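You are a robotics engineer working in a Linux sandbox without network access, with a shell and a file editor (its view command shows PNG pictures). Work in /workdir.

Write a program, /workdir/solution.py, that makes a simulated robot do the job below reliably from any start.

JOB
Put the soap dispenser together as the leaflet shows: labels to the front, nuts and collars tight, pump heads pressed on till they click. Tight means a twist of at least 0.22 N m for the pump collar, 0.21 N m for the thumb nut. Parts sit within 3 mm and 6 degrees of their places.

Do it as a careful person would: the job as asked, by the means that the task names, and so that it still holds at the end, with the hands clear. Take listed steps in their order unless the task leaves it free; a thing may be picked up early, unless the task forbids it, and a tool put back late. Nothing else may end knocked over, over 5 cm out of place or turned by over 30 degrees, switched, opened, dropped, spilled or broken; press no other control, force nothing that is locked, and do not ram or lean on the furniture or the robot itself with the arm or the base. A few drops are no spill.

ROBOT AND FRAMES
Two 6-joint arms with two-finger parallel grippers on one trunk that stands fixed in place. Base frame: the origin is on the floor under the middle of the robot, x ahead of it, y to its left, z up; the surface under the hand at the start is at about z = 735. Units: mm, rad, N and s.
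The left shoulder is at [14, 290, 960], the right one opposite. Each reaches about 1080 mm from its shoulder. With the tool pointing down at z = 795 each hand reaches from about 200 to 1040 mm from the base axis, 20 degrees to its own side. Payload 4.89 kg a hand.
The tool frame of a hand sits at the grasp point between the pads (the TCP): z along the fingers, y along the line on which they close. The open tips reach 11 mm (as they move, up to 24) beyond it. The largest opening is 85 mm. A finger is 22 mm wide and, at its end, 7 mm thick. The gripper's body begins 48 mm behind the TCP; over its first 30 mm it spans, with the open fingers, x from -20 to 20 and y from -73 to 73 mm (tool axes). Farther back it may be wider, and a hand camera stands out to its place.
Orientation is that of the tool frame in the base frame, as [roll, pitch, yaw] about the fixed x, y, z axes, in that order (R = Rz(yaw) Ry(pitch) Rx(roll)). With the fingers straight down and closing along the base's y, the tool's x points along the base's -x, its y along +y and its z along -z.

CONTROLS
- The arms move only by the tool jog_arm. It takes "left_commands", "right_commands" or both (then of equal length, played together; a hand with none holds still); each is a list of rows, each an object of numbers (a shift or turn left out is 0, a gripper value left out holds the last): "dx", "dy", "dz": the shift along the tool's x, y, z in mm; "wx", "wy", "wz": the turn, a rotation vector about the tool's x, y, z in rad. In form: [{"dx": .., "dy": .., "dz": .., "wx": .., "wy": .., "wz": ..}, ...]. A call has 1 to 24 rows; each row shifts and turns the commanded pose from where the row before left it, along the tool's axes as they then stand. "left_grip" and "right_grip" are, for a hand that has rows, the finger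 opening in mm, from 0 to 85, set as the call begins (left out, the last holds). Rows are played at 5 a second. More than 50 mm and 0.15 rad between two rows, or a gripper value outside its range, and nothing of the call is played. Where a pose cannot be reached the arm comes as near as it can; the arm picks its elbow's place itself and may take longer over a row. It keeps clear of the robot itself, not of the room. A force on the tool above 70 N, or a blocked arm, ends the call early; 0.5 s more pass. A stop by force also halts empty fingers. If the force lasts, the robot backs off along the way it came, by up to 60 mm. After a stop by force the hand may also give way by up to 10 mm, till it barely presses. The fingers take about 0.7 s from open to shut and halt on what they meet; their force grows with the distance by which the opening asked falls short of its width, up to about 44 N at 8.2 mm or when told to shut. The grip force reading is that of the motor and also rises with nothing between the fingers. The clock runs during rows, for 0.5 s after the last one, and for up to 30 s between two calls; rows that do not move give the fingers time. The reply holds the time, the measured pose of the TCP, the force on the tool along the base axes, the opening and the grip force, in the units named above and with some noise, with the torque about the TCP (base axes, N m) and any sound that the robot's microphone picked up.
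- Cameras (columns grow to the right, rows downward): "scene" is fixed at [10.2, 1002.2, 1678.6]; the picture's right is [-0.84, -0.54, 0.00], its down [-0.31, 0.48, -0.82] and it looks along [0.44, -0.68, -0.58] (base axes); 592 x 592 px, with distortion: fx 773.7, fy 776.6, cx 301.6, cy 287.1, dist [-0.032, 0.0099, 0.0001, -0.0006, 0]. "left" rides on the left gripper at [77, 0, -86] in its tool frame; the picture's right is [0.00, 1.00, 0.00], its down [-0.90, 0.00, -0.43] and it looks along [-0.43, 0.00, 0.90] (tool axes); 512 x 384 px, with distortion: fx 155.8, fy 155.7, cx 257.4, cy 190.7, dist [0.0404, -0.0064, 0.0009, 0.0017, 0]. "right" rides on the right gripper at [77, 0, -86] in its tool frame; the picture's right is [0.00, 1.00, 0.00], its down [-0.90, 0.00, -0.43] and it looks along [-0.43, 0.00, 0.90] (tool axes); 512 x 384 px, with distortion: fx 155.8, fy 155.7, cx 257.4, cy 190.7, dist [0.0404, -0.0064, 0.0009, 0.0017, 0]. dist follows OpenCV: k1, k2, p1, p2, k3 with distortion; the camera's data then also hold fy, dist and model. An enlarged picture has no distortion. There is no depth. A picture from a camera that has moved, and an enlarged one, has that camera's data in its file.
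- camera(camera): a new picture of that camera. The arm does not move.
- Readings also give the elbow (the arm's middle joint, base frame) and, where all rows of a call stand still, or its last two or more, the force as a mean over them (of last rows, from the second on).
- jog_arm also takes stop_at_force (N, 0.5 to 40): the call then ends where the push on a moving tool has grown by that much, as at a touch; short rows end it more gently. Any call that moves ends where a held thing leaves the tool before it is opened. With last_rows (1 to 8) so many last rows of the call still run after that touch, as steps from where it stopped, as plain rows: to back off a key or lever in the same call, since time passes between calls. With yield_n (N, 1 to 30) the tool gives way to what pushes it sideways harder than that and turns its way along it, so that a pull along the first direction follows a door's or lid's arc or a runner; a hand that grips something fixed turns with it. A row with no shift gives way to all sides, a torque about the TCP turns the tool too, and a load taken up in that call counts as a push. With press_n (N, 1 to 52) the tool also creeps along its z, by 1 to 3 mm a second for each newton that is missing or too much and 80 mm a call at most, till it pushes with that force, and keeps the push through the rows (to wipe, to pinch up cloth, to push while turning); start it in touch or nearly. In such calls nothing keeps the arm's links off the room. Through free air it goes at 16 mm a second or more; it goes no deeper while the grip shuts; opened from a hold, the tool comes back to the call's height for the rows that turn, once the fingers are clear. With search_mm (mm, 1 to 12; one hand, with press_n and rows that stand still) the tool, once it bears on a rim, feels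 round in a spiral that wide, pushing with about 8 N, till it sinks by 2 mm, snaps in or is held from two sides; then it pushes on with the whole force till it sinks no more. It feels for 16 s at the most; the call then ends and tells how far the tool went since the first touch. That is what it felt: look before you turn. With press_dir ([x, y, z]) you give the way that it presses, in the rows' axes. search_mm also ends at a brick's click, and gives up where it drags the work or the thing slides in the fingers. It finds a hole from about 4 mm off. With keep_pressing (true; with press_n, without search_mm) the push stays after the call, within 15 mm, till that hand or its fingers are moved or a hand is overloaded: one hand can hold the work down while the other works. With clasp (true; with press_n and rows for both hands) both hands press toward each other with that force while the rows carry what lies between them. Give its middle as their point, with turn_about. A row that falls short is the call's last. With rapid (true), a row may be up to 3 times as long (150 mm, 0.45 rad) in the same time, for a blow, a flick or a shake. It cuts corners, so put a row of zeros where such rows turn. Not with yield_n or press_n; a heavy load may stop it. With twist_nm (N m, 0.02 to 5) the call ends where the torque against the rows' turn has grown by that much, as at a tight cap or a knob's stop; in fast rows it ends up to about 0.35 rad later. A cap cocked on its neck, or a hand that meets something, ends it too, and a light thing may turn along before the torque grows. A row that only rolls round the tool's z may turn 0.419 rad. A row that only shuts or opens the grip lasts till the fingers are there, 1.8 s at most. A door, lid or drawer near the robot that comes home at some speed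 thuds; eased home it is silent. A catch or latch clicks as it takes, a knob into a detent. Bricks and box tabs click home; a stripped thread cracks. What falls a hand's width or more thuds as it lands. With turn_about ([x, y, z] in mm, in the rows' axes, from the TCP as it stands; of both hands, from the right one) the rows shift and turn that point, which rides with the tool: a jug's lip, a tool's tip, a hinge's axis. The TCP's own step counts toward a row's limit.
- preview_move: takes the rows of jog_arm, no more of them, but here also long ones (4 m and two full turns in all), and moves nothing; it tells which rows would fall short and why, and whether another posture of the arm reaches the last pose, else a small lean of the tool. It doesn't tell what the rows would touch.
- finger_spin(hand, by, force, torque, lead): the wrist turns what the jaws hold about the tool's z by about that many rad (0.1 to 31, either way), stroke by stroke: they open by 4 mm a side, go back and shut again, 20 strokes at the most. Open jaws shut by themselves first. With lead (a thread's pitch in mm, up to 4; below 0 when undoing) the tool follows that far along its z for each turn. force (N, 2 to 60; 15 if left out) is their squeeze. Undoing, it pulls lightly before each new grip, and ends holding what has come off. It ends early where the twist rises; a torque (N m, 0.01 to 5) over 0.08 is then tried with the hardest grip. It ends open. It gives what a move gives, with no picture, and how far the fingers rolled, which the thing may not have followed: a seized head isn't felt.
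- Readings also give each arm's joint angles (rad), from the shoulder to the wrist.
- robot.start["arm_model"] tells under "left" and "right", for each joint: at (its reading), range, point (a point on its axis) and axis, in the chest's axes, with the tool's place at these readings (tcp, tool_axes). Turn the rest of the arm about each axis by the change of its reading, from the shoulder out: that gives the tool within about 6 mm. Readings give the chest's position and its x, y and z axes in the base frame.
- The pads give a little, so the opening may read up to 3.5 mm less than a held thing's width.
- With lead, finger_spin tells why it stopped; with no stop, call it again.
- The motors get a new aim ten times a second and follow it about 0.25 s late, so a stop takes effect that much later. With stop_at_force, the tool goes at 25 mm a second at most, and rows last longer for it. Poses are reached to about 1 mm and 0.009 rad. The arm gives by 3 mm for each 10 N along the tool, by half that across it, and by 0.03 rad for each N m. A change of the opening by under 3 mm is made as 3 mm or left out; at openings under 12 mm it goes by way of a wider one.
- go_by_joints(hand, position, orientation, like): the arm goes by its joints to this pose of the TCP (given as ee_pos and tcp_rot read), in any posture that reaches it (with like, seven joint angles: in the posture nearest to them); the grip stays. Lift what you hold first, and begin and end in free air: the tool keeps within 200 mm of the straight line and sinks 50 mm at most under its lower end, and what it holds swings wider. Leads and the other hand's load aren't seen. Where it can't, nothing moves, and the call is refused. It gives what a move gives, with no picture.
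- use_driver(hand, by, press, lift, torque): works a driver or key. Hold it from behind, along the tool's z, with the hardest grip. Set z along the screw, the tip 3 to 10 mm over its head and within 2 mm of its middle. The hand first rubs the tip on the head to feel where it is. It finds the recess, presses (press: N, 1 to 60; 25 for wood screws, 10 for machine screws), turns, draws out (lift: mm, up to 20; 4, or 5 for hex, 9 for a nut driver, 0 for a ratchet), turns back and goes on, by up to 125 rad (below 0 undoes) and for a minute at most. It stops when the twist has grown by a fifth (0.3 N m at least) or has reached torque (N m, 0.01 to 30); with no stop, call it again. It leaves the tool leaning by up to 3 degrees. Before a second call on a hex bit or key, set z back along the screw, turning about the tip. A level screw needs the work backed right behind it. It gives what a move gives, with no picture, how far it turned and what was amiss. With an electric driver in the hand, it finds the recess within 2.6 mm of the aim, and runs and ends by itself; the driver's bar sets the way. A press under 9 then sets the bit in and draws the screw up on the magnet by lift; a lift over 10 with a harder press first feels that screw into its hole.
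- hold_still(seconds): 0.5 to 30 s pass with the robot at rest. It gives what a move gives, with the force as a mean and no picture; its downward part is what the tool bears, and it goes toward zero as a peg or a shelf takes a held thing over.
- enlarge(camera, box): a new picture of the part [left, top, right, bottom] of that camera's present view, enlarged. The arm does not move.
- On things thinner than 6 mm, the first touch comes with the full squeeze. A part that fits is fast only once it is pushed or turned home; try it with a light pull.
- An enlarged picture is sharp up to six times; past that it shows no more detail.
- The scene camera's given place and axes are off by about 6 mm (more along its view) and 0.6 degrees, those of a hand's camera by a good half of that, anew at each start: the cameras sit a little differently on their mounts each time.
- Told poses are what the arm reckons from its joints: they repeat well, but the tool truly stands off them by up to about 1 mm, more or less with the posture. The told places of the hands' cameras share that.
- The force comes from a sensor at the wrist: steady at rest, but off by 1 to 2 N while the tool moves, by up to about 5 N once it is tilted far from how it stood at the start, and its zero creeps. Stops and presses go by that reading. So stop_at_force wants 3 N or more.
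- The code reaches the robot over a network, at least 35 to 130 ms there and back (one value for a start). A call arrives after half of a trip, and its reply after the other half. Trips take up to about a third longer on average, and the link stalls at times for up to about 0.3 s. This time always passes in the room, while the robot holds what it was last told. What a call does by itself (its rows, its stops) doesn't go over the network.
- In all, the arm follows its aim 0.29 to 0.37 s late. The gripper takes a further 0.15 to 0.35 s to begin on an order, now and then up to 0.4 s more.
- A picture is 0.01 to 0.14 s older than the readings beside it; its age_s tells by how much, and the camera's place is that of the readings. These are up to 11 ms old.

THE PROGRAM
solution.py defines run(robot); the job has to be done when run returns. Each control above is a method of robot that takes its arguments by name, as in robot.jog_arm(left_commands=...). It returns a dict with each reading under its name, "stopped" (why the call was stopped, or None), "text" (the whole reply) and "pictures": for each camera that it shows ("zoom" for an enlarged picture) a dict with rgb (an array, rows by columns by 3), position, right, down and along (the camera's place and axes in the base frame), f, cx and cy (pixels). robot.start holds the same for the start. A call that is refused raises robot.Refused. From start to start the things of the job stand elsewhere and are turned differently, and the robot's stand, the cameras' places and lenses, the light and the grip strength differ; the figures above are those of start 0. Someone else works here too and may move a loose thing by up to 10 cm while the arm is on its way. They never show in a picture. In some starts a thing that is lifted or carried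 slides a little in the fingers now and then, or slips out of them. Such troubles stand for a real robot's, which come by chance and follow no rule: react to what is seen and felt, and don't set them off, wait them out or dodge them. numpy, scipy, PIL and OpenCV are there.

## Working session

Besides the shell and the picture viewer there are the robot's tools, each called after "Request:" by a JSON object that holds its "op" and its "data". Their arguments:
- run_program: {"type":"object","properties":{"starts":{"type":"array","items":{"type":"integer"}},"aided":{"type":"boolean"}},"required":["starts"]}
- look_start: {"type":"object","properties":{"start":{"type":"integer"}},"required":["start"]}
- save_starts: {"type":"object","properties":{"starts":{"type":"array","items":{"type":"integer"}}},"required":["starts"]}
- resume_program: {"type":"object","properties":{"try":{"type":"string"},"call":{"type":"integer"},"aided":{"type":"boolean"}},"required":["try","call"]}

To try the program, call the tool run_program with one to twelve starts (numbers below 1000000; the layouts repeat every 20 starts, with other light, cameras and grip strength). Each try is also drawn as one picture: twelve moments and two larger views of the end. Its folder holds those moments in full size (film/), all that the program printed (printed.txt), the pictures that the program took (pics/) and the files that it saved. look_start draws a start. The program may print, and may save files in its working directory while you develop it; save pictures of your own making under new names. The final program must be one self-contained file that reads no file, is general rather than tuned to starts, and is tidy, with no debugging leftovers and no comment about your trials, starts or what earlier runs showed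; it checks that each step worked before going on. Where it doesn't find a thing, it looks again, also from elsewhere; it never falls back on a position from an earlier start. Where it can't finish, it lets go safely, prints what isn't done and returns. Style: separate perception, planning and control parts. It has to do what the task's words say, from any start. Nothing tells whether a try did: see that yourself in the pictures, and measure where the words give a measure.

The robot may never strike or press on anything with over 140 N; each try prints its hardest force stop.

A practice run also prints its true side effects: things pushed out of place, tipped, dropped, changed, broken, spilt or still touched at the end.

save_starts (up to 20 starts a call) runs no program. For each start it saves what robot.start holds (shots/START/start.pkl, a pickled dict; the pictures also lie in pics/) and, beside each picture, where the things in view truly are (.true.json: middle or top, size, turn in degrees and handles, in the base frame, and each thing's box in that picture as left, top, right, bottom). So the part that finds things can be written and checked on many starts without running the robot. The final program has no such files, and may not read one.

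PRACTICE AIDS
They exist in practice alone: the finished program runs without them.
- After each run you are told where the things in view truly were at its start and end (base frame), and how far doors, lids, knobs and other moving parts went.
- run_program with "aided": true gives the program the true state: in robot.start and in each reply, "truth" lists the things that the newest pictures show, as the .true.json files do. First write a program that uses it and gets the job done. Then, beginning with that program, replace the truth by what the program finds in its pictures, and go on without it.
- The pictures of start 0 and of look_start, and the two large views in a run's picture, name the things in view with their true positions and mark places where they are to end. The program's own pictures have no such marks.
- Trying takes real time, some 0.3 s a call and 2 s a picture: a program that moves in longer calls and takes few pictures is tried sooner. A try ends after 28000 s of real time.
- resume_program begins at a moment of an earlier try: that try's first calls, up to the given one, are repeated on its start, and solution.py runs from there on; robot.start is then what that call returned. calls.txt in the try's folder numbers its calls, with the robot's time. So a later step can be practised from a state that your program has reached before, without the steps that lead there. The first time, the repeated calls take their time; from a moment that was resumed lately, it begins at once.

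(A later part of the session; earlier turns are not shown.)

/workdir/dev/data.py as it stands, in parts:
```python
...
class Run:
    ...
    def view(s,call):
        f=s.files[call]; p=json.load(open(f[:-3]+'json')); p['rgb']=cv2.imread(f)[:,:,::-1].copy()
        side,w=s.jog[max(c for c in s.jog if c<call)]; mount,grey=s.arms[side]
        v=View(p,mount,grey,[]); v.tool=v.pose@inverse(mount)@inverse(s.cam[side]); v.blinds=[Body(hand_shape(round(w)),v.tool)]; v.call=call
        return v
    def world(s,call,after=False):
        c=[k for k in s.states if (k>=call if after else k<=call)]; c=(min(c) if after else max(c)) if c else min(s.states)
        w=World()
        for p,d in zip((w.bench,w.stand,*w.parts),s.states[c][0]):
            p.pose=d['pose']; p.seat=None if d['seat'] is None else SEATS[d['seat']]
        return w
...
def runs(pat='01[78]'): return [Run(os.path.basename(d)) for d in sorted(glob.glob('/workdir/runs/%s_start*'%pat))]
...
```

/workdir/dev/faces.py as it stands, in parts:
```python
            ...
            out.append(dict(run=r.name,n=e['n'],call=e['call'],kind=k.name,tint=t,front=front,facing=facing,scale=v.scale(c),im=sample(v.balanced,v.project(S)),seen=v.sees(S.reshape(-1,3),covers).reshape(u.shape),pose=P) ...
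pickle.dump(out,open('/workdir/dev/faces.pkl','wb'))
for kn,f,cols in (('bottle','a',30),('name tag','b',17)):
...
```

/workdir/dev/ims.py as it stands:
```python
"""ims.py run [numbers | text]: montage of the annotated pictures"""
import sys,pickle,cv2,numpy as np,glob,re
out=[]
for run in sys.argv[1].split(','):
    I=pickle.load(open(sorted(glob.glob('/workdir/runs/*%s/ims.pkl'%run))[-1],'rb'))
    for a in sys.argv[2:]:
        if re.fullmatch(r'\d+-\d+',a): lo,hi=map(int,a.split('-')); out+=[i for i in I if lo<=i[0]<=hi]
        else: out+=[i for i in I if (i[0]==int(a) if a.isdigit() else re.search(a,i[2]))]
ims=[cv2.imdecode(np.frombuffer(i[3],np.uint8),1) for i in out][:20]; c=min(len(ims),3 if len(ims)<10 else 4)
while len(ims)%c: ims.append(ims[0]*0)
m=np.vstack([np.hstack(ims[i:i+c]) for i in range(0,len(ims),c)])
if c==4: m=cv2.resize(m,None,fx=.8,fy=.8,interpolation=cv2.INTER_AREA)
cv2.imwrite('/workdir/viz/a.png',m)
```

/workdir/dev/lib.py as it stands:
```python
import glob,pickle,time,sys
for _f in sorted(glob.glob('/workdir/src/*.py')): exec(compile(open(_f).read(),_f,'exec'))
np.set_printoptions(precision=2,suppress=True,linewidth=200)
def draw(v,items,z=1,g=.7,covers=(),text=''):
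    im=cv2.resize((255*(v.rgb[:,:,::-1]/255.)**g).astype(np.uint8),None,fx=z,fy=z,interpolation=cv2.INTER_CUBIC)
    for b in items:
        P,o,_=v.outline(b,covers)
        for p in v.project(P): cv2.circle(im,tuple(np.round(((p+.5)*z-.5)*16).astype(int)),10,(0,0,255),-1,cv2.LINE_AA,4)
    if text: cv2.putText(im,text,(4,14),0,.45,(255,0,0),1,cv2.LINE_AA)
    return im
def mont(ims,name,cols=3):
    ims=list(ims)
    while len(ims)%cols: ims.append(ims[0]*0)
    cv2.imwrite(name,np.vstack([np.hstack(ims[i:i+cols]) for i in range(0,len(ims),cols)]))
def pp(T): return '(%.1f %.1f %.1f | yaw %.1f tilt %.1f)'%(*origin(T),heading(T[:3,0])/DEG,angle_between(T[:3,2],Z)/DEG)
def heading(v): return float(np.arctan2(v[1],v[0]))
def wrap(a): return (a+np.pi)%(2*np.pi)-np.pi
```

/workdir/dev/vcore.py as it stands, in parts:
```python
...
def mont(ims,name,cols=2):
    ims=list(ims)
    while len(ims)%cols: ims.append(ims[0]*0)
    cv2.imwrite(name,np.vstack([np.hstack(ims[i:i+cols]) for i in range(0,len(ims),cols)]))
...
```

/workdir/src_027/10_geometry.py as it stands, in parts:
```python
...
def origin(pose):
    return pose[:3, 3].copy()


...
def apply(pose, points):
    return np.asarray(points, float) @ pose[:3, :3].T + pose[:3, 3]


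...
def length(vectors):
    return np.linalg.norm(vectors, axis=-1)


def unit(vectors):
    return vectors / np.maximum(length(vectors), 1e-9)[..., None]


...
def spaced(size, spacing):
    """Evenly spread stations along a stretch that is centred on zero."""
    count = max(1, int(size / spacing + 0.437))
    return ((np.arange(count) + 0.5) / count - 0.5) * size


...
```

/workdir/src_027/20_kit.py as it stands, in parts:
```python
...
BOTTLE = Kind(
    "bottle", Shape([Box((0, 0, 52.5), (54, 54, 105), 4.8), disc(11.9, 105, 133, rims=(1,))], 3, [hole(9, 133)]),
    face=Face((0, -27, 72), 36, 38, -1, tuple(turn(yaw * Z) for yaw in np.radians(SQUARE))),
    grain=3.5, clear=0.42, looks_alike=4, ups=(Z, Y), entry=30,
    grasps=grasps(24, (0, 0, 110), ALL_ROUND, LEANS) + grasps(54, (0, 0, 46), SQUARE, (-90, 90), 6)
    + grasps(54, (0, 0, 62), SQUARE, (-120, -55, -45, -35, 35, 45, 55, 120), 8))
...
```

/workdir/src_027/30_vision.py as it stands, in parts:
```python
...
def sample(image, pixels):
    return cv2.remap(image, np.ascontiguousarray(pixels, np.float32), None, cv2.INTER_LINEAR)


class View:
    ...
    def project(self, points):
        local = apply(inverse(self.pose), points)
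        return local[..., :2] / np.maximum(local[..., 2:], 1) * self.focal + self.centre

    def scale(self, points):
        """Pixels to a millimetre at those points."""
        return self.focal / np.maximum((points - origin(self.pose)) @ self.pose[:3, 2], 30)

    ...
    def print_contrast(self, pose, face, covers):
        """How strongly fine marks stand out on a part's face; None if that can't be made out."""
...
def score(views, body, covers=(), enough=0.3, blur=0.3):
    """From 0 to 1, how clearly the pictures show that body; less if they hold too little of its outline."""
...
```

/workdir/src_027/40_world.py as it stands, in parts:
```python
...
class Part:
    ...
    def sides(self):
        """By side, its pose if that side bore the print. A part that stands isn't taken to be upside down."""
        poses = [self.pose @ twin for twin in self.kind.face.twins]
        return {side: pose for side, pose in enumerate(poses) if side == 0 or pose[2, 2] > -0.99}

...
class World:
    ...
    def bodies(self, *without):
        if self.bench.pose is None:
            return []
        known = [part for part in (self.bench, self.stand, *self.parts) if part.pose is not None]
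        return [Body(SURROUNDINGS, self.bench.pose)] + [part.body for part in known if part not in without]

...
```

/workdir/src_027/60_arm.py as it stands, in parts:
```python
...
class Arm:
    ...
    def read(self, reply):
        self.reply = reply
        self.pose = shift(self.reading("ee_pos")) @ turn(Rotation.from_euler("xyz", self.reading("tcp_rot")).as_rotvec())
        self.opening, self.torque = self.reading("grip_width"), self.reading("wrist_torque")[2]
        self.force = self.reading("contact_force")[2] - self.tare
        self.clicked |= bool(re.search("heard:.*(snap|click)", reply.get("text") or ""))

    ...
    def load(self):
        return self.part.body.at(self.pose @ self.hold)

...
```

```bash
cd /workdir && sed -n 186,255p runs/027_start208/printed.txt | cut -c1-200
```

```text
    #174 t314 l n1 {'grip': 36.0} p[698.1, 58.8, 893.2] F[-0.5, -0.3, 0.4] Mz-0.02 w35.6 g0  
    #175 t315 l n3  p[697.9, 58.9, 943.2] F[-0.2, 0.1, -0.7] Mz-0.02 w35.6 g0  
  near bottle [35] score 0.90 (696.7 58.6 759.0 yaw -91.4 tilt 0.0) moved [-0.64  0.2   0.  ] 0.0 TRUE d[ 1.28  0.36 -0.5 ] yaw -91.0 tilt 0
PICK #176 purple bottle left w54 tilt 90 real 474
    #177 t323 l n24 {'grip': 66.0} p[447.7, 488.7, 943.0] F[0.4, 0.1, 1.0] Mz-0.03 w65.5 g0  
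    #178 t324 l n4 {'grip': 66.0} p[436.8, 507.8, 815.0] F[0.0, 0.2, 1.4] Mz0.01 w65.5 g0  
  near bottle [36] score 0.75 (492.0 488.9 762.0 yaw -109.5 tilt 90.0) moved [ 0.35 -0.23  0.  ] 0.2 TRUE d[-0.28  0.89 -0.  ] yaw -19.0 tilt 90
    #180 t326 l n2  p[437.7, 507.1, 804.9] F[-0.2, 0.3, 1.2] Mz0.00 w65.5 g0  
    #181 t327 l n1  p[438.0, 508.7, 805.0] F[-0.4, 0.1, 0.7] Mz0.00 w65.5 g0  
    #182 t329 l n9 {'force': 8} p[438.2, 509.0, 765.1] F[-0.3, 0.6, 0.7] Mz-0.02 w65.5 g0  
    #183 t331 l n1 {'grip': 44.0} p[438.4, 509.1, 765.2] F[-0.5, 0.0, 1.8] Mz0.01 w54.0 g44  
    #184 t332 l n4  p[437.9, 508.7, 809.6] F[-0.1, 0.0, -0.5] Mz0.00 w54.0 g44  
SET_DOWN #184 (373.6 402.7 762.0 yaw 120.0 tilt 90.0) real 485
    #185 t337 l n19  p[422.4, 431.5, 820.3] F[-0.1, 0.5, 0.1] Mz-0.01 w54.0 g43  
  inhand bottle 37 score 0.87 was 0.87 [0. 0. 0.] TRUE d[ 0.57  0.86 -0.12] yaw 94.0 tilt 90
    #187 t338 l n1  p[422.4, 431.5, 820.4] F[-0.1, 0.2, -0.2] Mz-0.01 w54.0 g44  
    #188 t339 l n3  p[422.8, 431.5, 798.1] F[-0.2, 0.3, 0.2] Mz-0.01 w54.0 g44  
    #189 t340 l n1  p[422.8, 431.5, 798.1] F[-0.6, 0.1, 0.3] Mz-0.01 w54.0 g43  
    #190 t343 l n13 {'force': 4} p[423.4, 430.9, 765.3] F[-1.1, 0.0, 3.7] Mz-0.04 w54.0 g43 STOP the force on the tool changed by as much as was as 
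    #191 t344 l n1  p[423.4, 430.9, 765.4] F[-0.1, 0.3, 0.1] Mz0.00 w54.0 g44  
    #192 t345 l n1 {'grip': 66.0} p[423.4, 430.9, 765.3] F[0.1, 0.0, 0.7] Mz-0.01 w65.5 g0  
    #193 t347 l n3  p[423.3, 431.0, 816.0] F[0.0, 0.6, -0.4] Mz-0.01 w65.5 g0  
  near bottle [38] score 0.84 (373.9 402.1 762.0 yaw 120.1 tilt 90.0) moved [ 0.28 -0.58  0.  ] 0.1 TRUE d[ 0.56  0.57 -0.  ] yaw -150.0 tilt 90
PICK #194 purple bottle left w54 tilt 35 real 502
    #195 t351 l n9 {'grip': 66.0} p[482.2, 464.6, 792.3] F[1.0, -0.2, 0.2] Mz-0.10 w65.5 g0  
  near bottle [39] score 0.77 (375.0 402.3 762.0 yaw -59.8 tilt 90.0) moved [1.09 0.19 0.  ] 0.2 TRUE d[-0.44  0.23 -0.  ] yaw -150.0 tilt 90
    #197 t352 l n2  p[476.6, 460.8, 786.8] F[1.4, 0.2, -0.4] Mz-0.09 w65.5 g0  
    #198 t353 l n1  p[475.9, 461.8, 786.9] F[1.3, -0.5, -0.3] Mz-0.17 w65.5 g0  
    #199 t356 l n8 {'force': 8} p[447.6, 445.1, 763.5] F[0.7, 0.0, -0.1] Mz-0.07 w65.5 g0  
    #200 t357 l n1 {'grip': 44.0} p[447.7, 445.2, 763.5] F[1.1, 0.1, 0.3] Mz-0.09 w57.2 g48  
    #201 t358 l n4  p[447.4, 445.0, 808.3] F[1.0, 0.2, -1.5] Mz-0.08 w57.2 g48  
SET_DOWN #201 (433.0 362.0 735.0 yaw -30.0 tilt 0.0) real 510
    #202 t362 l n16  p[431.7, 360.5, 874.8] F[0.4, -0.3, -0.3] Mz0.07 w57.2 g48  
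  inhand bottle 40 score 0.93 was 0.82 [ 0.  -0.  -2.8] TRUE d[ 0.53  0.21 -0.87] yaw 60.0 tilt 0
    #204 t363 l n1  p[431.7, 360.5, 874.8] F[0.4, -0.1, -0.6] Mz0.06 w57.2 g48  
    #205 t365 l n3  p[431.3, 361.0, 852.9] F[0.6, -0.8, -0.4] Mz0.12 w57.2 g48  
    #206 t366 l n1  p[432.1, 360.0, 852.8] F[0.5, -0.3, -0.2] Mz0.11 w57.2 g48  
    #207 t369 l n13 {'force': 4} p[433.1, 360.4, 820.3] F[0.0, -0.6, 0.9] Mz0.05 w57.2 g48 STOP the force on the tool changed by as much as was as 
    #208 t370 l n1  p[433.0, 360.4, 820.3] F[0.2, -0.8, 0.6] Mz0.06 w57.2 g48  
    #209 t371 l n1 {'grip': 66.0} p[433.0, 360.4, 820.3] F[0.0, -0.5, 0.3] Mz0.05 w66.2 g0  
    #210 t372 l n3  p[418.4, 336.3, 861.3] F[0.3, -0.1, -0.6] Mz0.08 w66.2 g0  
  near bottle [41] score 0.81 (433.5 361.4 735.0 yaw -29.9 tilt 0.0) moved [ 0.46 -0.57  0.  ] 0.1 TRUE d[ 0.5   0.59 -0.5 ] yaw 60.0 tilt 0
PICK #211 purple bottle left w24 tilt 0 real 525
    #212 t376 l n11 {'grip': 36.0} p[433.2, 361.6, 919.8] F[-0.4, -0.4, 0.2] Mz-0.02 w36.4 g0  
  near bottle [42] score 0.79 (433.8 361.5 735.0 yaw -29.6 tilt 0.0) moved [0.27 0.09 0.  ] 0.3 TRUE d[ 0.23  0.5  -0.5 ] yaw 60.0 tilt 0
    #214 t377 l n2  p[432.9, 361.2, 909.4] F[-0.2, 0.6, 0.8] Mz-0.01 w36.4 g0  
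    #215 t378 l n1  p[434.1, 361.4, 908.4] F[0.1, 0.4, 1.1] Mz-0.01 w36.4 g0  
    #216 t380 l n8 {'force': 8} p[434.2, 361.7, 869.0] F[-0.4, -0.3, 0.7] Mz-0.01 w36.4 g0  
    #217 t382 l n1 {'grip': 14.0} p[434.2, 361.7, 869.1] F[-0.6, -0.5, 0.9] Mz0.00 w23.0 g48  
    #218 t384 l n4  p[434.3, 361.8, 913.5] F[-0.2, 0.1, -1.0] Mz-0.01 w23.0 g47  
MOUNT #218 ('bottle', (78, 0, 12)) (695.5 -19.5 759.0 yaw -91.4 tilt 0.0) real 533
    #219 t389 l n21  p[695.2, -20.5, 973.4] F[-0.9, -0.1, 0.2] Mz0.00 w23.0 g48  
  inhand bottle 43 score 0.60 was 0.60 [ 0.   0.  -0.4] TRUE d[-0.1   0.95  0.19] yaw -2.0 tilt 0
  near stand [44, 45] score 0.60 (696.8 58.5 747.0 yaw -91.3 tilt 0.0) moved [-0.52  0.07  0.  ] 0.0 TRUE d[ 1.17  0.37 -0.  ] yaw -91.0 tilt 0
    #223 t391 l n1  p[695.1, -20.3, 973.3] F[-0.9, -0.1, 0.2] Mz0.00 w23.0 g48  
    #224 t393 l n4  p[694.6, -20.2, 927.1] F[0.3, -0.2, 0.8] Mz0.00 w23.0 g48  
    #225 t394 l n1  p[694.6, -20.3, 927.3] F[0.4, -0.4, 0.9] Mz-0.01 w23.0 g48  
    #226 t397 l n13 {'force': 6.0} p[695.0, -19.8, 893.1] F[-1.4, 0.3, 4.5] Mz0.00 w23.0 g48  
    #227 t398 l n1  p[695.0, -19.9, 893.1] F[-0.4, -0.4, 0.8] Mz0.01 w23.0 g48  
    #228 t399 l n1 {'grip': 36.0} p[695.0, -19.9, 893.0] F[-0.4, -0.2, 0.8] Mz0.01 w36.0 g0  
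    #229 t400 l n3  p[695.1, -20.0, 943.3] F[0.0, -0.1, -0.1] Mz-0.02 w36.0 g0  
  near bottle [46] score 0.66 (694.9 -19.2 759.0 yaw -92.2 tilt 0.0) moved [-0.14  0.24  0.  ] 0.9 TRUE d[ 0.12  1.23 -0.5 ] yaw -2.0 tilt 0
PICK #230 lock bar right w40 tilt 0 real 558
    #231 t405 l n17  p[329.4, 344.9, 1079.4] F[-0.1, 0.1, 0.0] Mz-0.03 w36.0 g0  
    #232 t411 r n24 {'grip': 52.0} p[552.7, 62.2, 866.0] F[0.3, -0.2, -0.1] Mz0.00 w51.5 g0  
    #233 t411 r n1 {'grip': 52.0} p[552.6, 62.2, 822.9] F[0.2, 0.0, -0.4] Mz0.00 w51.5 g0  
  near lock bar [47] score 0.78 (552.7 62.4 757.0 yaw 88.6 tilt 0.0) moved [ 0.25 -0.13 -0.  ] 0.0 TRUE d[ 0.26  0.58 -0.5 ] yaw -91.0 tilt 0
    #235 t413 r n2  p[553.1, 61.6, 813.0] F[0.0, -0.7, 0.1] Mz-0.01 w51.5 g0  
    #236 t414 r n1  p[553.0, 63.2, 813.5] F[0.0, -1.0, -0.1] Mz-0.01 w51.5 g0  
    #237 t416 r n9 {'force': 8} p[552.9, 62.8, 773.9] F[0.6, -0.2, -0.2] Mz0.01 w51.5 g0  
```

```bash
cd /workdir && grep -n "def print_contrast" -A28 src/30_vision.py
```

```text
177:    def print_contrast(self, pose, face, covers):
178-        """How strongly fine marks stand out on a part's face; None if that can't be made out."""
179-        middle = apply(pose, face.middle)
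180-        spots = middle + np.dstack(np.meshgrid(spaced(face.width, 0.7), spaced(face.height, 0.7))) @ pose[:3, ::2].T
181-        seen = self.sees(spots, covers).all(0)
182-        facing = unit(origin(self.pose) - middle) @ -pose[:3, 1]
183-        if seen.mean() < 0.8 or facing < 0.24 or facing * self.scale(middle) < 0.34:
184-            return None
185-        brightness = np.log(sample(self.balanced, self.project(spots[:, seen])).mean(-1) + 0.03)
186-        marks = cv2.morphologyEx(cv2.GaussianBlur(face.ink * brightness, (0, 0), 1.4), cv2.MORPH_TOPHAT, np.ones((21, 1)))
187-        return float(np.percentile(marks, 90))
188-
189-
190-def score(views, body, covers=(), enough=0.3, blur=0.3):
191-    """From 0 to 1, how clearly the pictures show that body; less if they hold too little of its outline."""
192-    total = seen = 0.0
193-    for view in views:
194-        points, outward, share = view.outline(body, covers)
195-        if len(points):
196-            edges = view.agreement(points, outward, np.zeros((1, 3)), blur, body.tint)[0]
197-            total += share * (0.6 * edges + 0.4 * view.fills(body, points, outward) if body.tint in COLOURS else edges)
198-            seen += share
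199-    return float(total / max(seen, enough))
200-
201-
202-def certainty(views, body, covers, blur=0.3):
203-    """The score of a body that several views have to show, and whose colour has to fill its outline."""
204-    filled = [np.ones(1)]
205-    for view in views:
```

```bash
cd /workdir && python3 dev/ims.py 027_start208 36 37 38 39 40 41 42 43 46; cat dev/data.py
```

```text
"""records of the recorded runs: (run, tag, kind, views, fitted pose, truth, state)"""
exec(open('/workdir/dev/lib.py').read())
import re,json,os
KINDS={k.name:k for k in (TAG,BOTTLE,BAR,NUT,COLLAR,PUMP,HEAD,STAND,BENCH)}
class Run:
    def __init__(s,name):
        s.name=name; d=s.d='/workdir/runs/'+name
        calls=[int(l.split()[0]) for l in open(d+'/calls.txt') if l.split()[-1]=='enlarge']
        s.files=dict(zip(calls,sorted(glob.glob(d+'/pics/*_zoom.png'),key=lambda f:int(os.path.basename(f).split('_')[0]))))
        s.call={i[0]:i[1] for i in pickle.load(open(d+'/ims.pkl','rb'))}
        s.states=pickle.load(open(d+'/states.pkl','rb')); s.arms=s.states[max(s.states)][1]
        cal=pickle.load(open(d+'/cal.pkl','rb'))
        s.cam={side:inverse(c[0][0]['tool'])@c[0][0]['pose'] for side,c in zip(('left','right'),(cal[0],cal[-1]))}
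        s.lines=open(d+'/printed.txt').read().split('\n'); s.jog={}
        for l in s.lines:
            m=re.match(r'    #(\d+) t\S+ (\w) .* w([\d.]+) g',l)
            if m: s.jog[int(m[1])]=({'l':'left','r':'right'}[m[2]],float(m[3]))
    def view(s,call):
        f=s.files[call]; p=json.load(open(f[:-3]+'json')); p['rgb']=cv2.imread(f)[:,:,::-1].copy()
        side,w=s.jog[max(c for c in s.jog if c<call)]; mount,grey=s.arms[side]
        v=View(p,mount,grey,[]); v.tool=v.pose@inverse(mount)@inverse(s.cam[side]); v.blinds=[Body(hand_shape(round(w)),v.tool)]; v.call=call
        return v
    def world(s,call,after=False):
        c=[k for k in s.states if (k>=call if after else k<=call)]; c=(min(c) if after else max(c)) if c else min(s.states)
        w=World()
        for p,d in zip((w.bench,w.stand,*w.parts),s.states[c][0]):
            p.pose=d['pose']; p.seat=None if d['seat'] is None else SEATS[d['seat']]
        return w
    def nears(s,pat):
        for l in s.lines:
            m=re.match(r'  near (%s) \[(\d+)\] score (\S+) \((\S+) (\S+) (\S+) yaw (\S+) tilt (\S+)\)(?:.*TRUE d\[(.*?)\] yaw (\S+) tilt (\S+))?'%pat,l)
            if m and float(m[8])<1: yield dict(kind=KINDS[m[1]],n=int(m[2]),call=s.call[int(m[2])],score=float(m[3]),pose=shift(*map(float,(m[4],m[5],m[6])))@turn(float(m[7])*DEG*Z),d=np.array(m[9].split(),float) if m[9] else None,yaw=float(m[10]) if m[9] else None)
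def runs(pat='01[78]'): return [Run(os.path.basename(d)) for d in sorted(glob.glob('/workdir/runs/%s_start*'%pat))]
def tint_of(v,b):
    px=v.project(b.points[::5]*.7+.3*b.middle)
    return max(COLOURS,key=lambda t:sample(v.tinted(t).astype(np.float32),px[None]).mean())
```

View /workdir/viz/a.png

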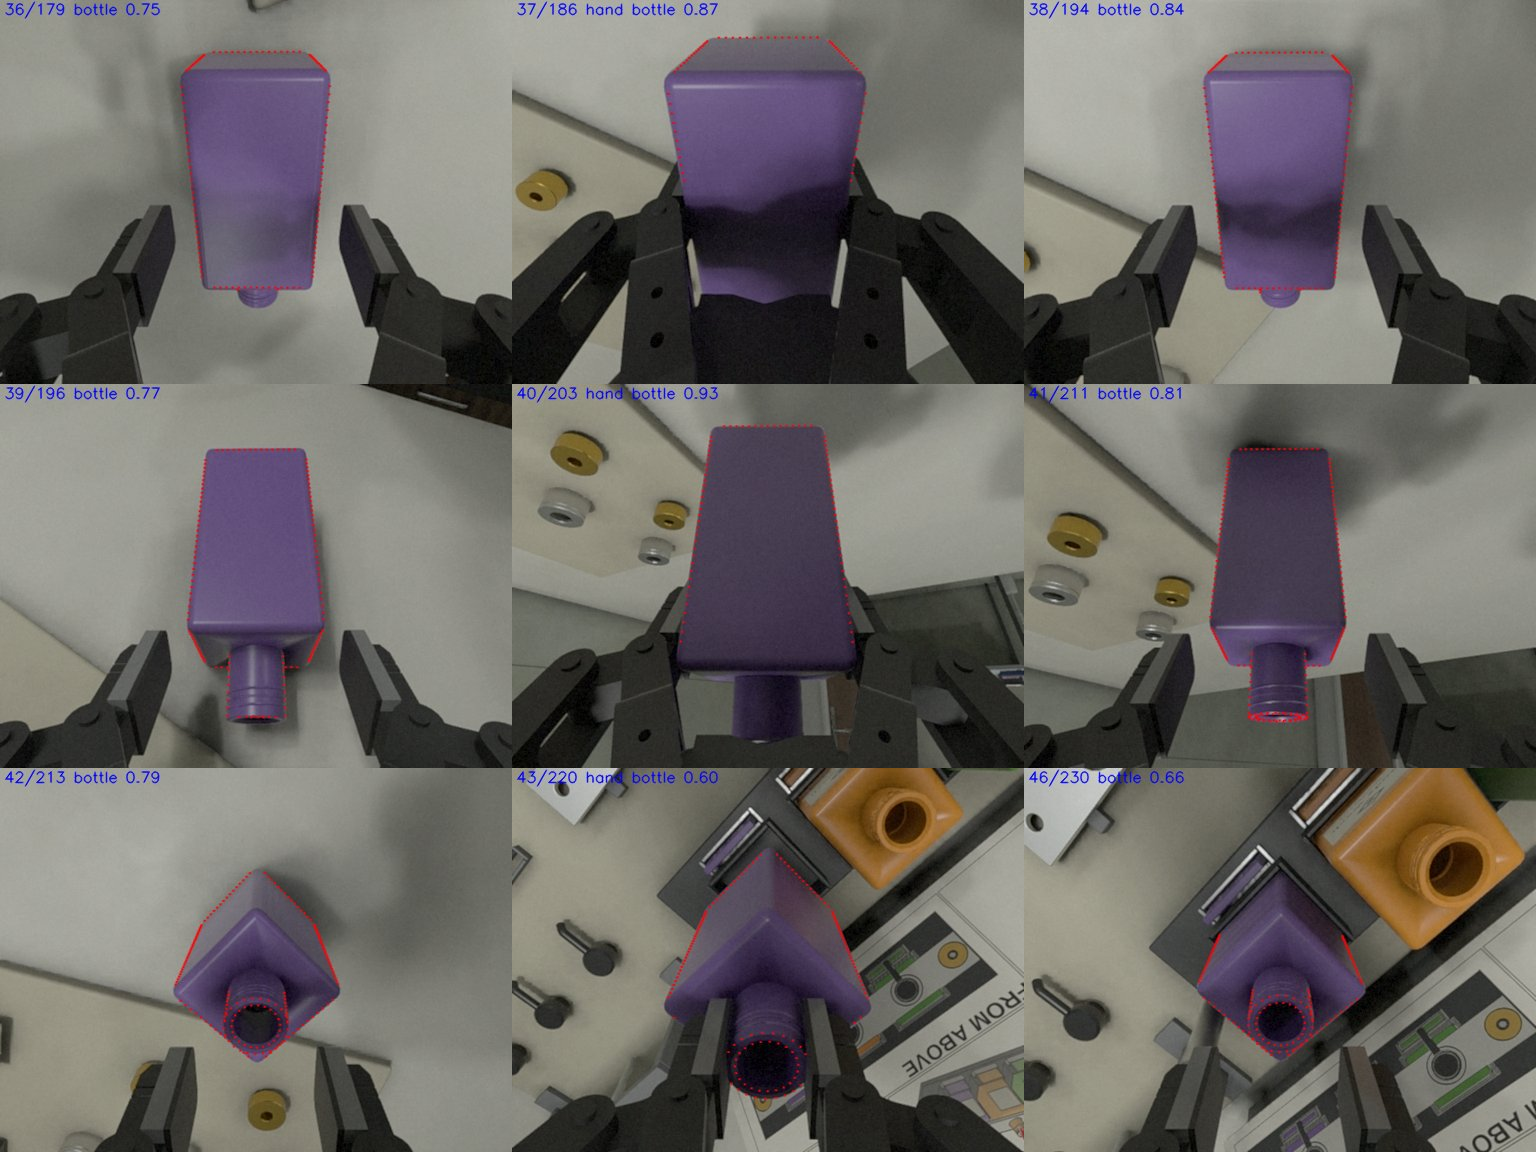

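```bash
cd /workdir && cat dev/lib.py | head -30; cat > dev/t30.py <<'EOF'
exec(open('/workdir/dev/data.py').read())
r=Run('027_start208')
for call in (179,194,196):
    v=r.view(call); w=r.world(call)
    p=[p for p in w.parts if p.kind is BOTTLE and p.tint=='purple'][0]
    print(call,pp(p.pose),[v.print_contrast(s,BOTTLE.face,w.bodies(p)) for s in p.sides.values()])
EOF
python3 dev/t30.py; sed -n 1,176p src/30_vision.py
```

```text
import glob,pickle,time,sys
for _f in sorted(glob.glob('/workdir/src/*.py')): exec(compile(open(_f).read(),_f,'exec'))
np.set_printoptions(precision=2,suppress=True,linewidth=200)
def draw(v,items,z=1,g=.7,covers=(),text=''):
    im=cv2.resize((255*(v.rgb[:,:,::-1]/255.)**g).astype(np.uint8),None,fx=z,fy=z,interpolation=cv2.INTER_CUBIC)
    for b in items:
        P,o,_=v.outline(b,covers)
        for p in v.project(P): cv2.circle(im,tuple(np.round(((p+.5)*z-.5)*16).astype(int)),10,(0,0,255),-1,cv2.LINE_AA,4)
    if text: cv2.putText(im,text,(4,14),0,.45,(255,0,0),1,cv2.LINE_AA)
    return im
def mont(ims,name,cols=3):
    ims=list(ims)
    while len(ims)%cols: ims.append(ims[0]*0)
    cv2.imwrite(name,np.vstack([np.hstack(ims[i:i+cols]) for i in range(0,len(ims),cols)]))
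def pp(T): return '(%.1f %.1f %.1f | yaw %.1f tilt %.1f)'%(*origin(T),heading(T[:3,0])/DEG,angle_between(T[:3,2],Z)/DEG)
def heading(v): return float(np.arctan2(v[1],v[0]))
def wrap(a): return (a+np.pi)%(2*np.pi)-np.pi
179 (491.6 489.2 762.0 | yaw -109.3 tilt 90.0) [None, None, 0.028028257191181183, None]
194 (373.9 402.1 762.0 | yaw -59.9 tilt 90.0) [0.19824336469173431, None, None, None]
196 (373.9 402.1 762.0 | yaw -59.9 tilt 90.0) [0.009552248753607273, None, None, None]
# =============================================================================
# Perception: outlines of the shapes are matched to the edges in the pictures
# =============================================================================

FLAT = (20, 20, 0.01, 1e-5, 1e-5, 0.3)  # how freely a fit may shift and turn a thing, by axis
FREE = (20, 20, 20, 0.3, 0.3, 0.3)


class Tint(NamedTuple):
    low: tuple        # hue, saturation and value
    high: tuple
    mix: tuple = ()   # of red, green and blue that makes it stand out


TINTS = {
    "green": Tint((70, 0.25, 0), (150, 1, 9), (-0.5, 1, -0.5)),
    "orange": Tint((8, 0.3, 0), (38, 1, 9), (1, -0.6, -0.4)),
    "purple": Tint((240, 0.18, 0), (300, 1, 9), (0.2, -1, 0.8)),
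    "brass": Tint((37, 0.35, 0), (60, 1, 9)),
    "white": Tint((0, 0, 0.35), (360, 0.28, 9)),
    "grey": Tint((0, 0, 0.2), (360, 0.3, 9)),
    "black": Tint((0, 0, 0), (360, 0.4, 0.6)),
}


class Body(NamedTuple):
    shape: Shape
    pose: np.ndarray
    tint: str = ""

    @property
    def middle(self):
        return apply(self.pose, self.shape.middle)

    @property
    def points(self):
        return apply(self.pose, self.shape.points)

    def at(self, pose):
        return self._replace(pose=pose)

    def distance(self, points):
        return self.shape.distance(apply(inverse(self.pose), points))

    def overhang(self, pose):
        """How far the body, moved to that pose, reaches out of the room that it takes now."""
        return float(self.distance(self.at(pose).points).max())


class Match(NamedTuple):
    score: float
    pose: np.ndarray


def sample(image, pixels):
    return cv2.remap(image, np.ascontiguousarray(pixels, np.float32), None, cv2.INTER_LINEAR)


class View:
    """An undistorted picture, the place it was taken from and the bodies that ride in front of the camera."""

    def __init__(self, picture, mount, grey, blinds):
        self.rgb, self.focal = picture["rgb"], picture["f"]
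        self.size = np.array(self.rgb.shape[1::-1])
        self.centre = np.array([picture["cx"], picture["cy"]]) - 0.5
        axes = Rotation.from_matrix(np.column_stack([picture[axis] for axis in ("right", "down", "along")]))
        self.pose = shift(picture["position"]) @ turn(axes.as_rotvec()) @ mount
        self.grey = np.percentile(self.rgb[:len(self.rgb) // 2], 60, axis=(0, 1)) if grey is None else grey
        self.blinds, self.tint_cache, self.slope_cache, self.field_cache = blinds, {}, {}, {}

    @cached_property
    def balanced(self):
        return (self.rgb / self.grey).astype(np.float32)

    @cached_property
    def hsv(self):
        return cv2.cvtColor(cv2.GaussianBlur(self.balanced, (0, 0), 1.0), cv2.COLOR_RGB2HSV)

    def tinted(self, tint):
        """Is 1 where the picture has that tint, else 0."""
        if tint not in self.tint_cache:
            low, high, _ = TINTS[tint]
            vivid = (self.hsv[..., 1] * self.hsv[..., 2] > 0.1) | (low[1] == 0)
            self.tint_cache[tint] = np.uint8(vivid & (cv2.inRange(self.hsv, np.float32(low), np.float32(high)) > 0))
        return self.tint_cache[tint]

    def tint_at(self, tint, points):
        return sample(self.tinted(tint), self.project(points)[None])[0].astype(float)

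    def slopes(self, blur, tint):
        """Colour gradients along the columns and rows, in units of the picture's grain."""
        tones = np.sqrt(self.balanced + 0.15)
        if tint in COLOURS:
            tones = 0.1 * tones + (self.balanced @ np.float32(TINTS[tint].mix))[..., None] * np.float32([1, -1, 0])
        smooth = cv2.GaussianBlur(tones, (0, 0), blur)
        across, down = cv2.Sobel(smooth, cv2.CV_32F, 1, 0), cv2.Sobel(smooth, cv2.CV_32F, 0, 1)
        grain = float(np.sqrt(np.median((across[::4, ::4] ** 2 + down[::4, ::4] ** 2).sum(-1)))) + 0.02 / blur
        return across / grain, down / grain

    def field(self, blur, tint):
        """Edge directions as doubled angles, of length one on a clear edge next to that tint."""
        blur = float(1.3 ** round(np.log(max(blur, 1.0)) / np.log(1.3)))
        if (blur, tint) not in self.field_cache:
            across, down = self.slopes(blur, tint)
            field = np.dstack([dot(across, across) - dot(down, down), 2 * dot(across, down)])
            energy = length(field)
            field /= (np.maximum(energy, cv2.GaussianBlur(energy, (0, 0), 1.5 * blur)) + 4)[..., None]
            if tint:
                size = int(2 * blur + 2) * 2 + 1
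                field *= cv2.dilate(self.tinted(tint), np.ones((size, size), np.uint8))[..., None]
            self.field_cache[blur, tint] = field
        return self.field_cache[blur, tint]

    def project(self, points):
        local = apply(inverse(self.pose), points)
        return local[..., :2] / np.maximum(local[..., 2:], 1) * self.focal + self.centre

    def scale(self, points):
        """Pixels to a millimetre at those points."""
        return self.focal / np.maximum((points - origin(self.pose)) @ self.pose[:3, 2], 30)

    def sees(self, points, covers=()):
        pixels, eye = self.project(points), origin(self.pose)
        seen = (pixels > 3).all(-1) & (pixels < self.size - 4).all(-1)
        rays = unit(points - eye)
        for cover in (*self.blinds, *covers):
            offset = cover.middle - eye
            near = seen & (offset @ offset - (rays @ offset) ** 2 < cover.shape.radius ** 2)
            if near.any():
                back = inverse(cover.pose)
                seen[near] = ~cover.shape.hides(apply(back, points[near]), apply(back, eye), -0.6)
        return seen

    def outline(self, body, covers=None):
        """Contour points, their outward directions, and the share of the contour that the covers leave in sight."""
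        points, outward, shown = body.shape.contours(apply(inverse(body.pose), origin(self.pose)))
        points, outward = apply(body.pose, points[shown]), outward[shown] @ body.pose[:3, :3].T
        seen = np.ones(len(points), bool) if covers is None else self.sees(points, covers)
        return points[seen], outward[seen], seen.sum() / max(len(seen), 1)

    def agreement(self, points, outward, offsets, blur, tint):
        """How well the edges follow an outline to within a blur (mm), for each of several shifts of it."""
        axes, field = self.pose[:3, :3], self.field(blur * np.median(self.scale(points)), tint)
        cos, sin = unit((outward @ axes)[:, :2]).T
        local = apply(inverse(self.pose), points).astype(np.float32) + (offsets @ axes).astype(np.float32)[:, None]
        pixels = local[..., :2] * (np.float32(self.focal) / np.maximum(local[..., 2:], 1))
        found = sample(field, pixels + self.centre.astype(np.float32)).reshape(len(offsets), -1)
        return found @ np.column_stack([cos ** 2 - sin ** 2, 2 * cos * sin]).ravel().astype(np.float32) / len(points)

    def fills(self, body, points, outward):
        """How well a body's colour stays within its outline: from -1 to 1."""
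        back, beyond = inverse(body.pose), points + 2 * outward
        rim = ~body.shape.hides(apply(back, 2 * beyond - origin(self.pose)), apply(back, origin(self.pose)))
        inside, outside = (self.tint_at(body.tint, spots) for spots in (points - 2 * outward, beyond))
        return float((inside - 2 * inside * outside) @ rim / max(rim.sum(), 1))

    def pulls(self, body, covers, reach):
        """Per contour point: its place, pixels gained per mm moved, pixels to the nearest edge, and a weight."""
        points, outward, _ = self.outline(body, covers)
        if not len(points):
            return points, outward, np.zeros(0), np.zeros(0)
        if body.tint not in self.slope_cache:
            self.slope_cache[body.tint] = self.slopes(1.2, body.tint)
        normals, scale = (outward @ self.pose[:3, :3])[:, :2], self.scale(points)
        span = np.ceil(max(2.0, reach * np.median(scale)))
        steps = np.arange(-span - 0.5, span + 0.6, 0.5)
        pixels = self.project(points)[:, None] + unit(normals)[:, None] * steps[:, None]
        strength = length(sum(sample(slope, pixels) * normal[:, None, None]
                              for slope, normal in zip(self.slope_cache[body.tint], unit(normals).T)))
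        before, here, after = strength[:, :-2], strength[:, 1:-1], strength[:, 2:]
        merit = here * ((here > before) & (here >= after)) * np.exp(-(steps[1:-1] / span) ** 2)
        best = np.arange(len(points)), merit.argmax(1)
        before, here, after, valid = before[best], here[best], after[best], merit[best] > 0
        offsets = steps[1:-1][best[1]] + valid * 0.25 * (before - after) / np.minimum(before - 2 * here + after, -1e-6)
        return points, outward * (scale / length(normals))[:, None], offsets, valid * here ** 2 / (here ** 2 + 12)
```

```bash
cd /workdir && cat > dev/t31.py <<'EOF'
exec(open('/workdir/dev/data.py').read())
out=[]
for r in runs('02[457]'):
    for l in r.lines:
        m=re.match(r'  near bottle \[(\d+)\] score (\S+) \((\S+) (\S+) (\S+) yaw (\S+) tilt (\S+)\)',l)
        if not m or float(m[2])<.42: continue
        call=r.call[int(m[1])]
        if call not in r.files: continue
        v=r.view(call); o=np.array(m.groups()[2:5],float); best=None
        for after in (False,True):
            w=r.world(call,after)
            for p in w.parts:
                if p.kind is BOTTLE and p.pose is not None and length(origin(p.pose)-o)<3: best=(w,p)
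        if not best: continue
        w,p=best
        for q in w.parts:
            if q.kind is not BOTTLE or q.pose is None: continue
            if q is not p and score([v],q.body,w.bodies(q))<.3: continue
            for s,pose in q.sides.items():
                c=v.print_contrast(pose,BOTTLE.face,w.bodies(q))
                if c is None: continue
                middle=apply(pose,BOTTLE.face.middle)
                spots=middle+np.dstack(np.meshgrid(spaced(54,0.7),spaced(66,0.7)))@pose[:3,::2].T
                out.append((r.name,call,q.tint,c,unit(origin(v.pose)-middle)@-pose[:3,1],v.scale(middle),sample(v.balanced,v.project(spots))))
    # survey views
    w=r.world(0,True)
    for call in [c for c in r.files if c<min(r.states)][7:]:
        v=r.view(call)
        for q in w.parts:
            if q.kind is not BOTTLE or q.pose is None or score([v],q.body,w.bodies(q))<.4: continue
            for s,pose in q.sides.items():
                c=v.print_contrast(pose,BOTTLE.face,w.bodies(q))
                if c is None: continue
                middle=apply(pose,BOTTLE.face.middle)
                spots=middle+np.dstack(np.meshgrid(spaced(54,0.7),spaced(66,0.7)))@pose[:3,::2].T
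                out.append((r.name,call,q.tint,c,unit(origin(v.pose)-middle)@-pose[:3,1],v.scale(middle),sample(v.balanced,v.project(spots))))
pickle.dump(out,open('dev/faces.pkl','wb'))
out.sort(key=lambda x:-x[3]); print(len(out),np.histogram([o[3] for o in out],np.r_[0:.3:.02,1]))
ims=[]
for o in out[:252]:
    im=(255*np.clip(o[-1][::-1,:,::-1]*.7,0,1)**.7).astype(np.uint8).copy(); cv2.putText(im,'%.2f'%o[3],(2,90),0,.35,(0,0,255),1); ims.append(im)
mont(ims,'viz/a.png',21)
EOF
python3 dev/t31.py
```

```text
249 (array([68, 62, 15,  3,  2,  6, 10, 19, 20, 24,  4,  3,  7,  4,  2]), array([0.  , 0.02, 0.04, 0.06, 0.08, 0.1 , 0.12, 0.14, 0.16, 0.18, 0.2 , 0.22, 0.24, 0.26, 0.28, 1.  ]))
```

View /workdir/viz/a.png

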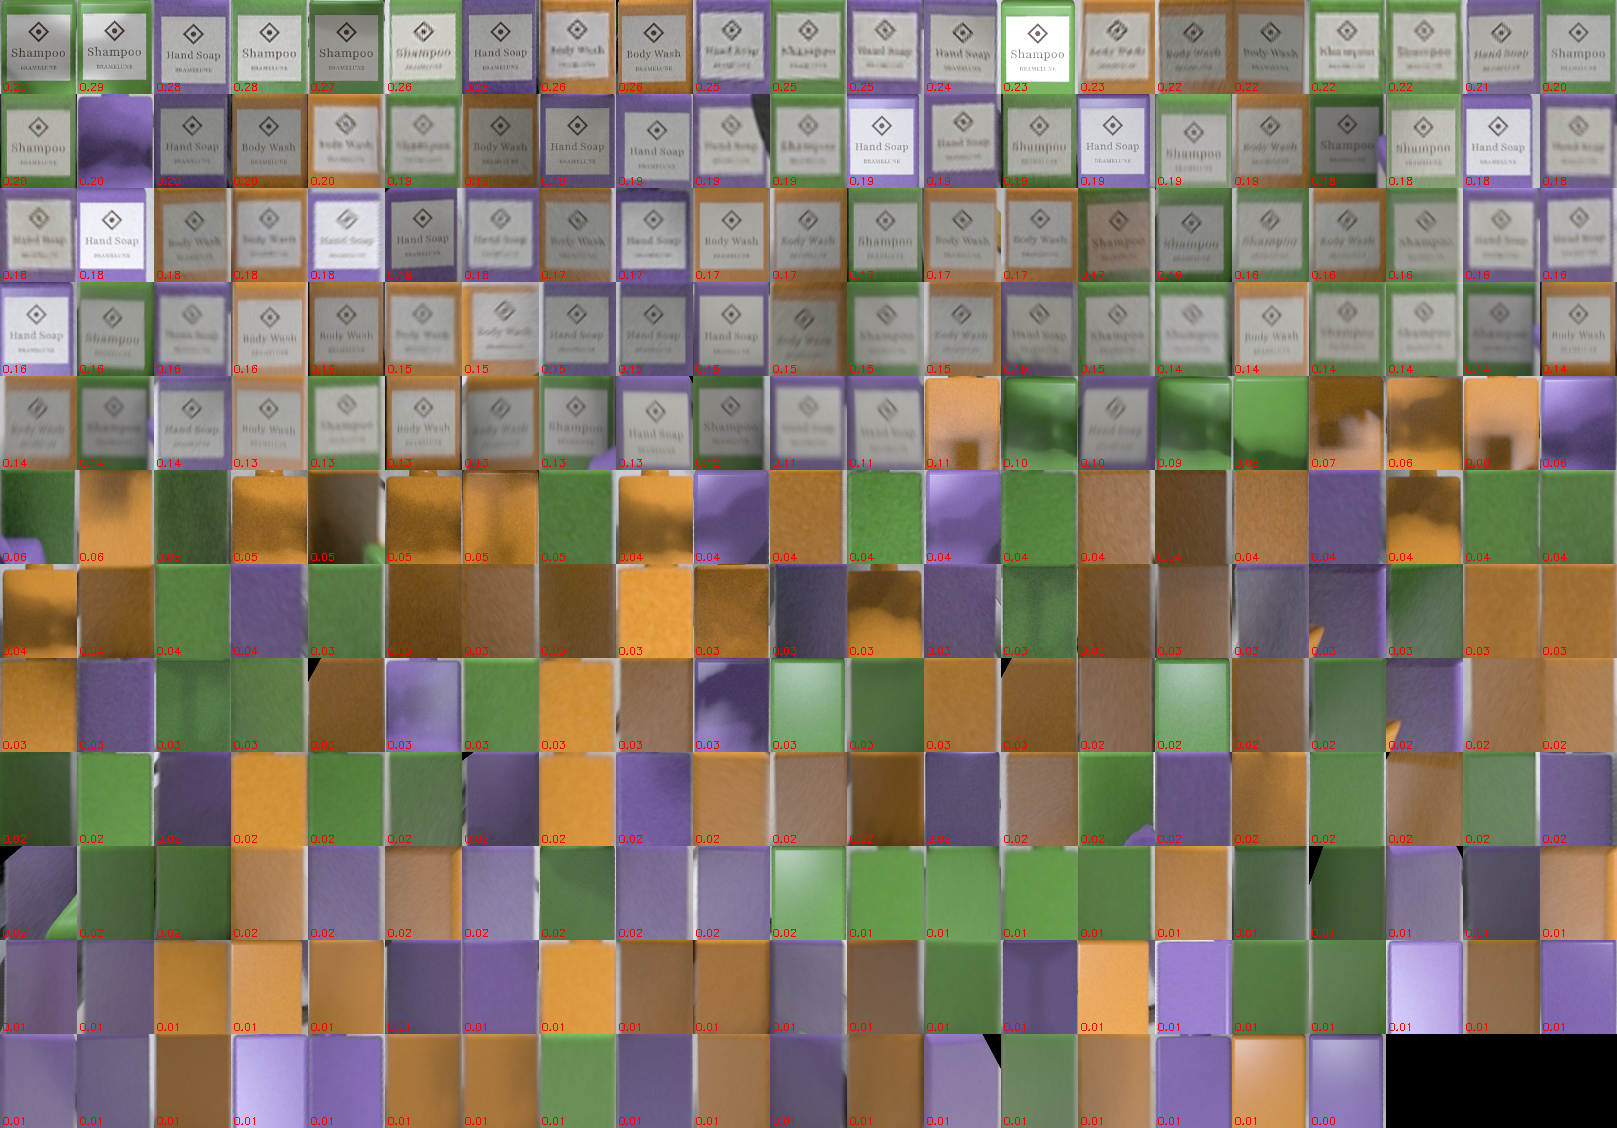

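```bash
cd /workdir && cat > dev/t32.py <<'EOF'
exec(open('/workdir/dev/lib.py').read())
out=pickle.load(open('dev/faces.pkl','rb')); out.sort(key=lambda x:-x[3])
lab=np.array([i<96 and i!=22 or i==98 for i in range(len(out))])
F=[]
for o in out:
    im=o[-1]; h,w=im.shape[:2]; c=im[h//2-27:h//2+27,w//2-26:w//2+26]
    sat=np.median(cv2.cvtColor(cv2.GaussianBlur(c,(0,0),1.4),cv2.COLOR_RGB2HSV)[...,1])
    b=cv2.GaussianBlur(-np.log(c.mean(-1)+.03),(0,0),1.4)
    F.append([o[3],sat]+[np.percentile(cv2.morphologyEx(b,cv2.MORPH_TOPHAT,np.ones((k,1))),90) for k in (9,13)])
F=np.array(F)
for j,n in enumerate(('contrast','sat','k9','k13')):
    print(n,'label',np.sort(F[lab,j])[[0,1,2,3,4,-5,-4,-3,-2,-1]].round(3).tolist(),'\n   blank',np.sort(F[~lab,j])[[0,1,2,3,4,-5,-4,-3,-2,-1]].round(3).tolist())
print(F[~lab][:12].round(3).tolist())
print([(o[2],round(f[1],2)) for o,f,l in zip(out,F,lab) if l and f[1]>.25])
EOF
python3 dev/t32.py
```

```text
contrast label [0.102, 0.109, 0.114, 0.117, 0.125, 0.265, 0.277, 0.278, 0.291, 0.294] 
   blank [0.005, 0.006, 0.007, 0.007, 0.008, 0.082, 0.095, 0.105, 0.106, 0.198]
sat label [0.011, 0.014, 0.016, 0.017, 0.017, 0.088, 0.093, 0.123, 0.131, 0.304] 
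   blank [0.165, 0.247, 0.26, 0.282, 0.291, 0.842, 0.844, 0.853, 0.866, 0.871]
k9 label [0.057, 0.057, 0.058, 0.064, 0.066, 0.177, 0.182, 0.184, 0.189, 0.2] 
   blank [0.0, 0.001, 0.001, 0.001, 0.001, 0.023, 0.025, 0.026, 0.028, 0.03]
k13 label [0.087, 0.092, 0.096, 0.101, 0.105, 0.241, 0.241, 0.243, 0.254, 0.27] 
   blank [0.002, 0.002, 0.003, 0.004, 0.004, 0.04, 0.041, 0.042, 0.048, 0.064]
[[0.198, 0.518, 0.017, 0.064], [0.106, 0.582, 0.01, 0.016], [0.105, 0.541, 0.02, 0.048], [0.095, 0.54, 0.019, 0.041], [0.082, 0.634, 0.004, 0.024], [0.072, 0.785, 0.026, 0.042], [0.064, 0.773, 0.013, 0.03], [0.061, 0.618, 0.004, 0.009], [0.06, 0.515, 0.002, 0.012], [0.058, 0.575, 0.028, 0.04], [0.057, 0.761, 0.002, 0.011], [0.055, 0.537, 0.03, 0.036]]
[('green', np.float64(0.3))]
```

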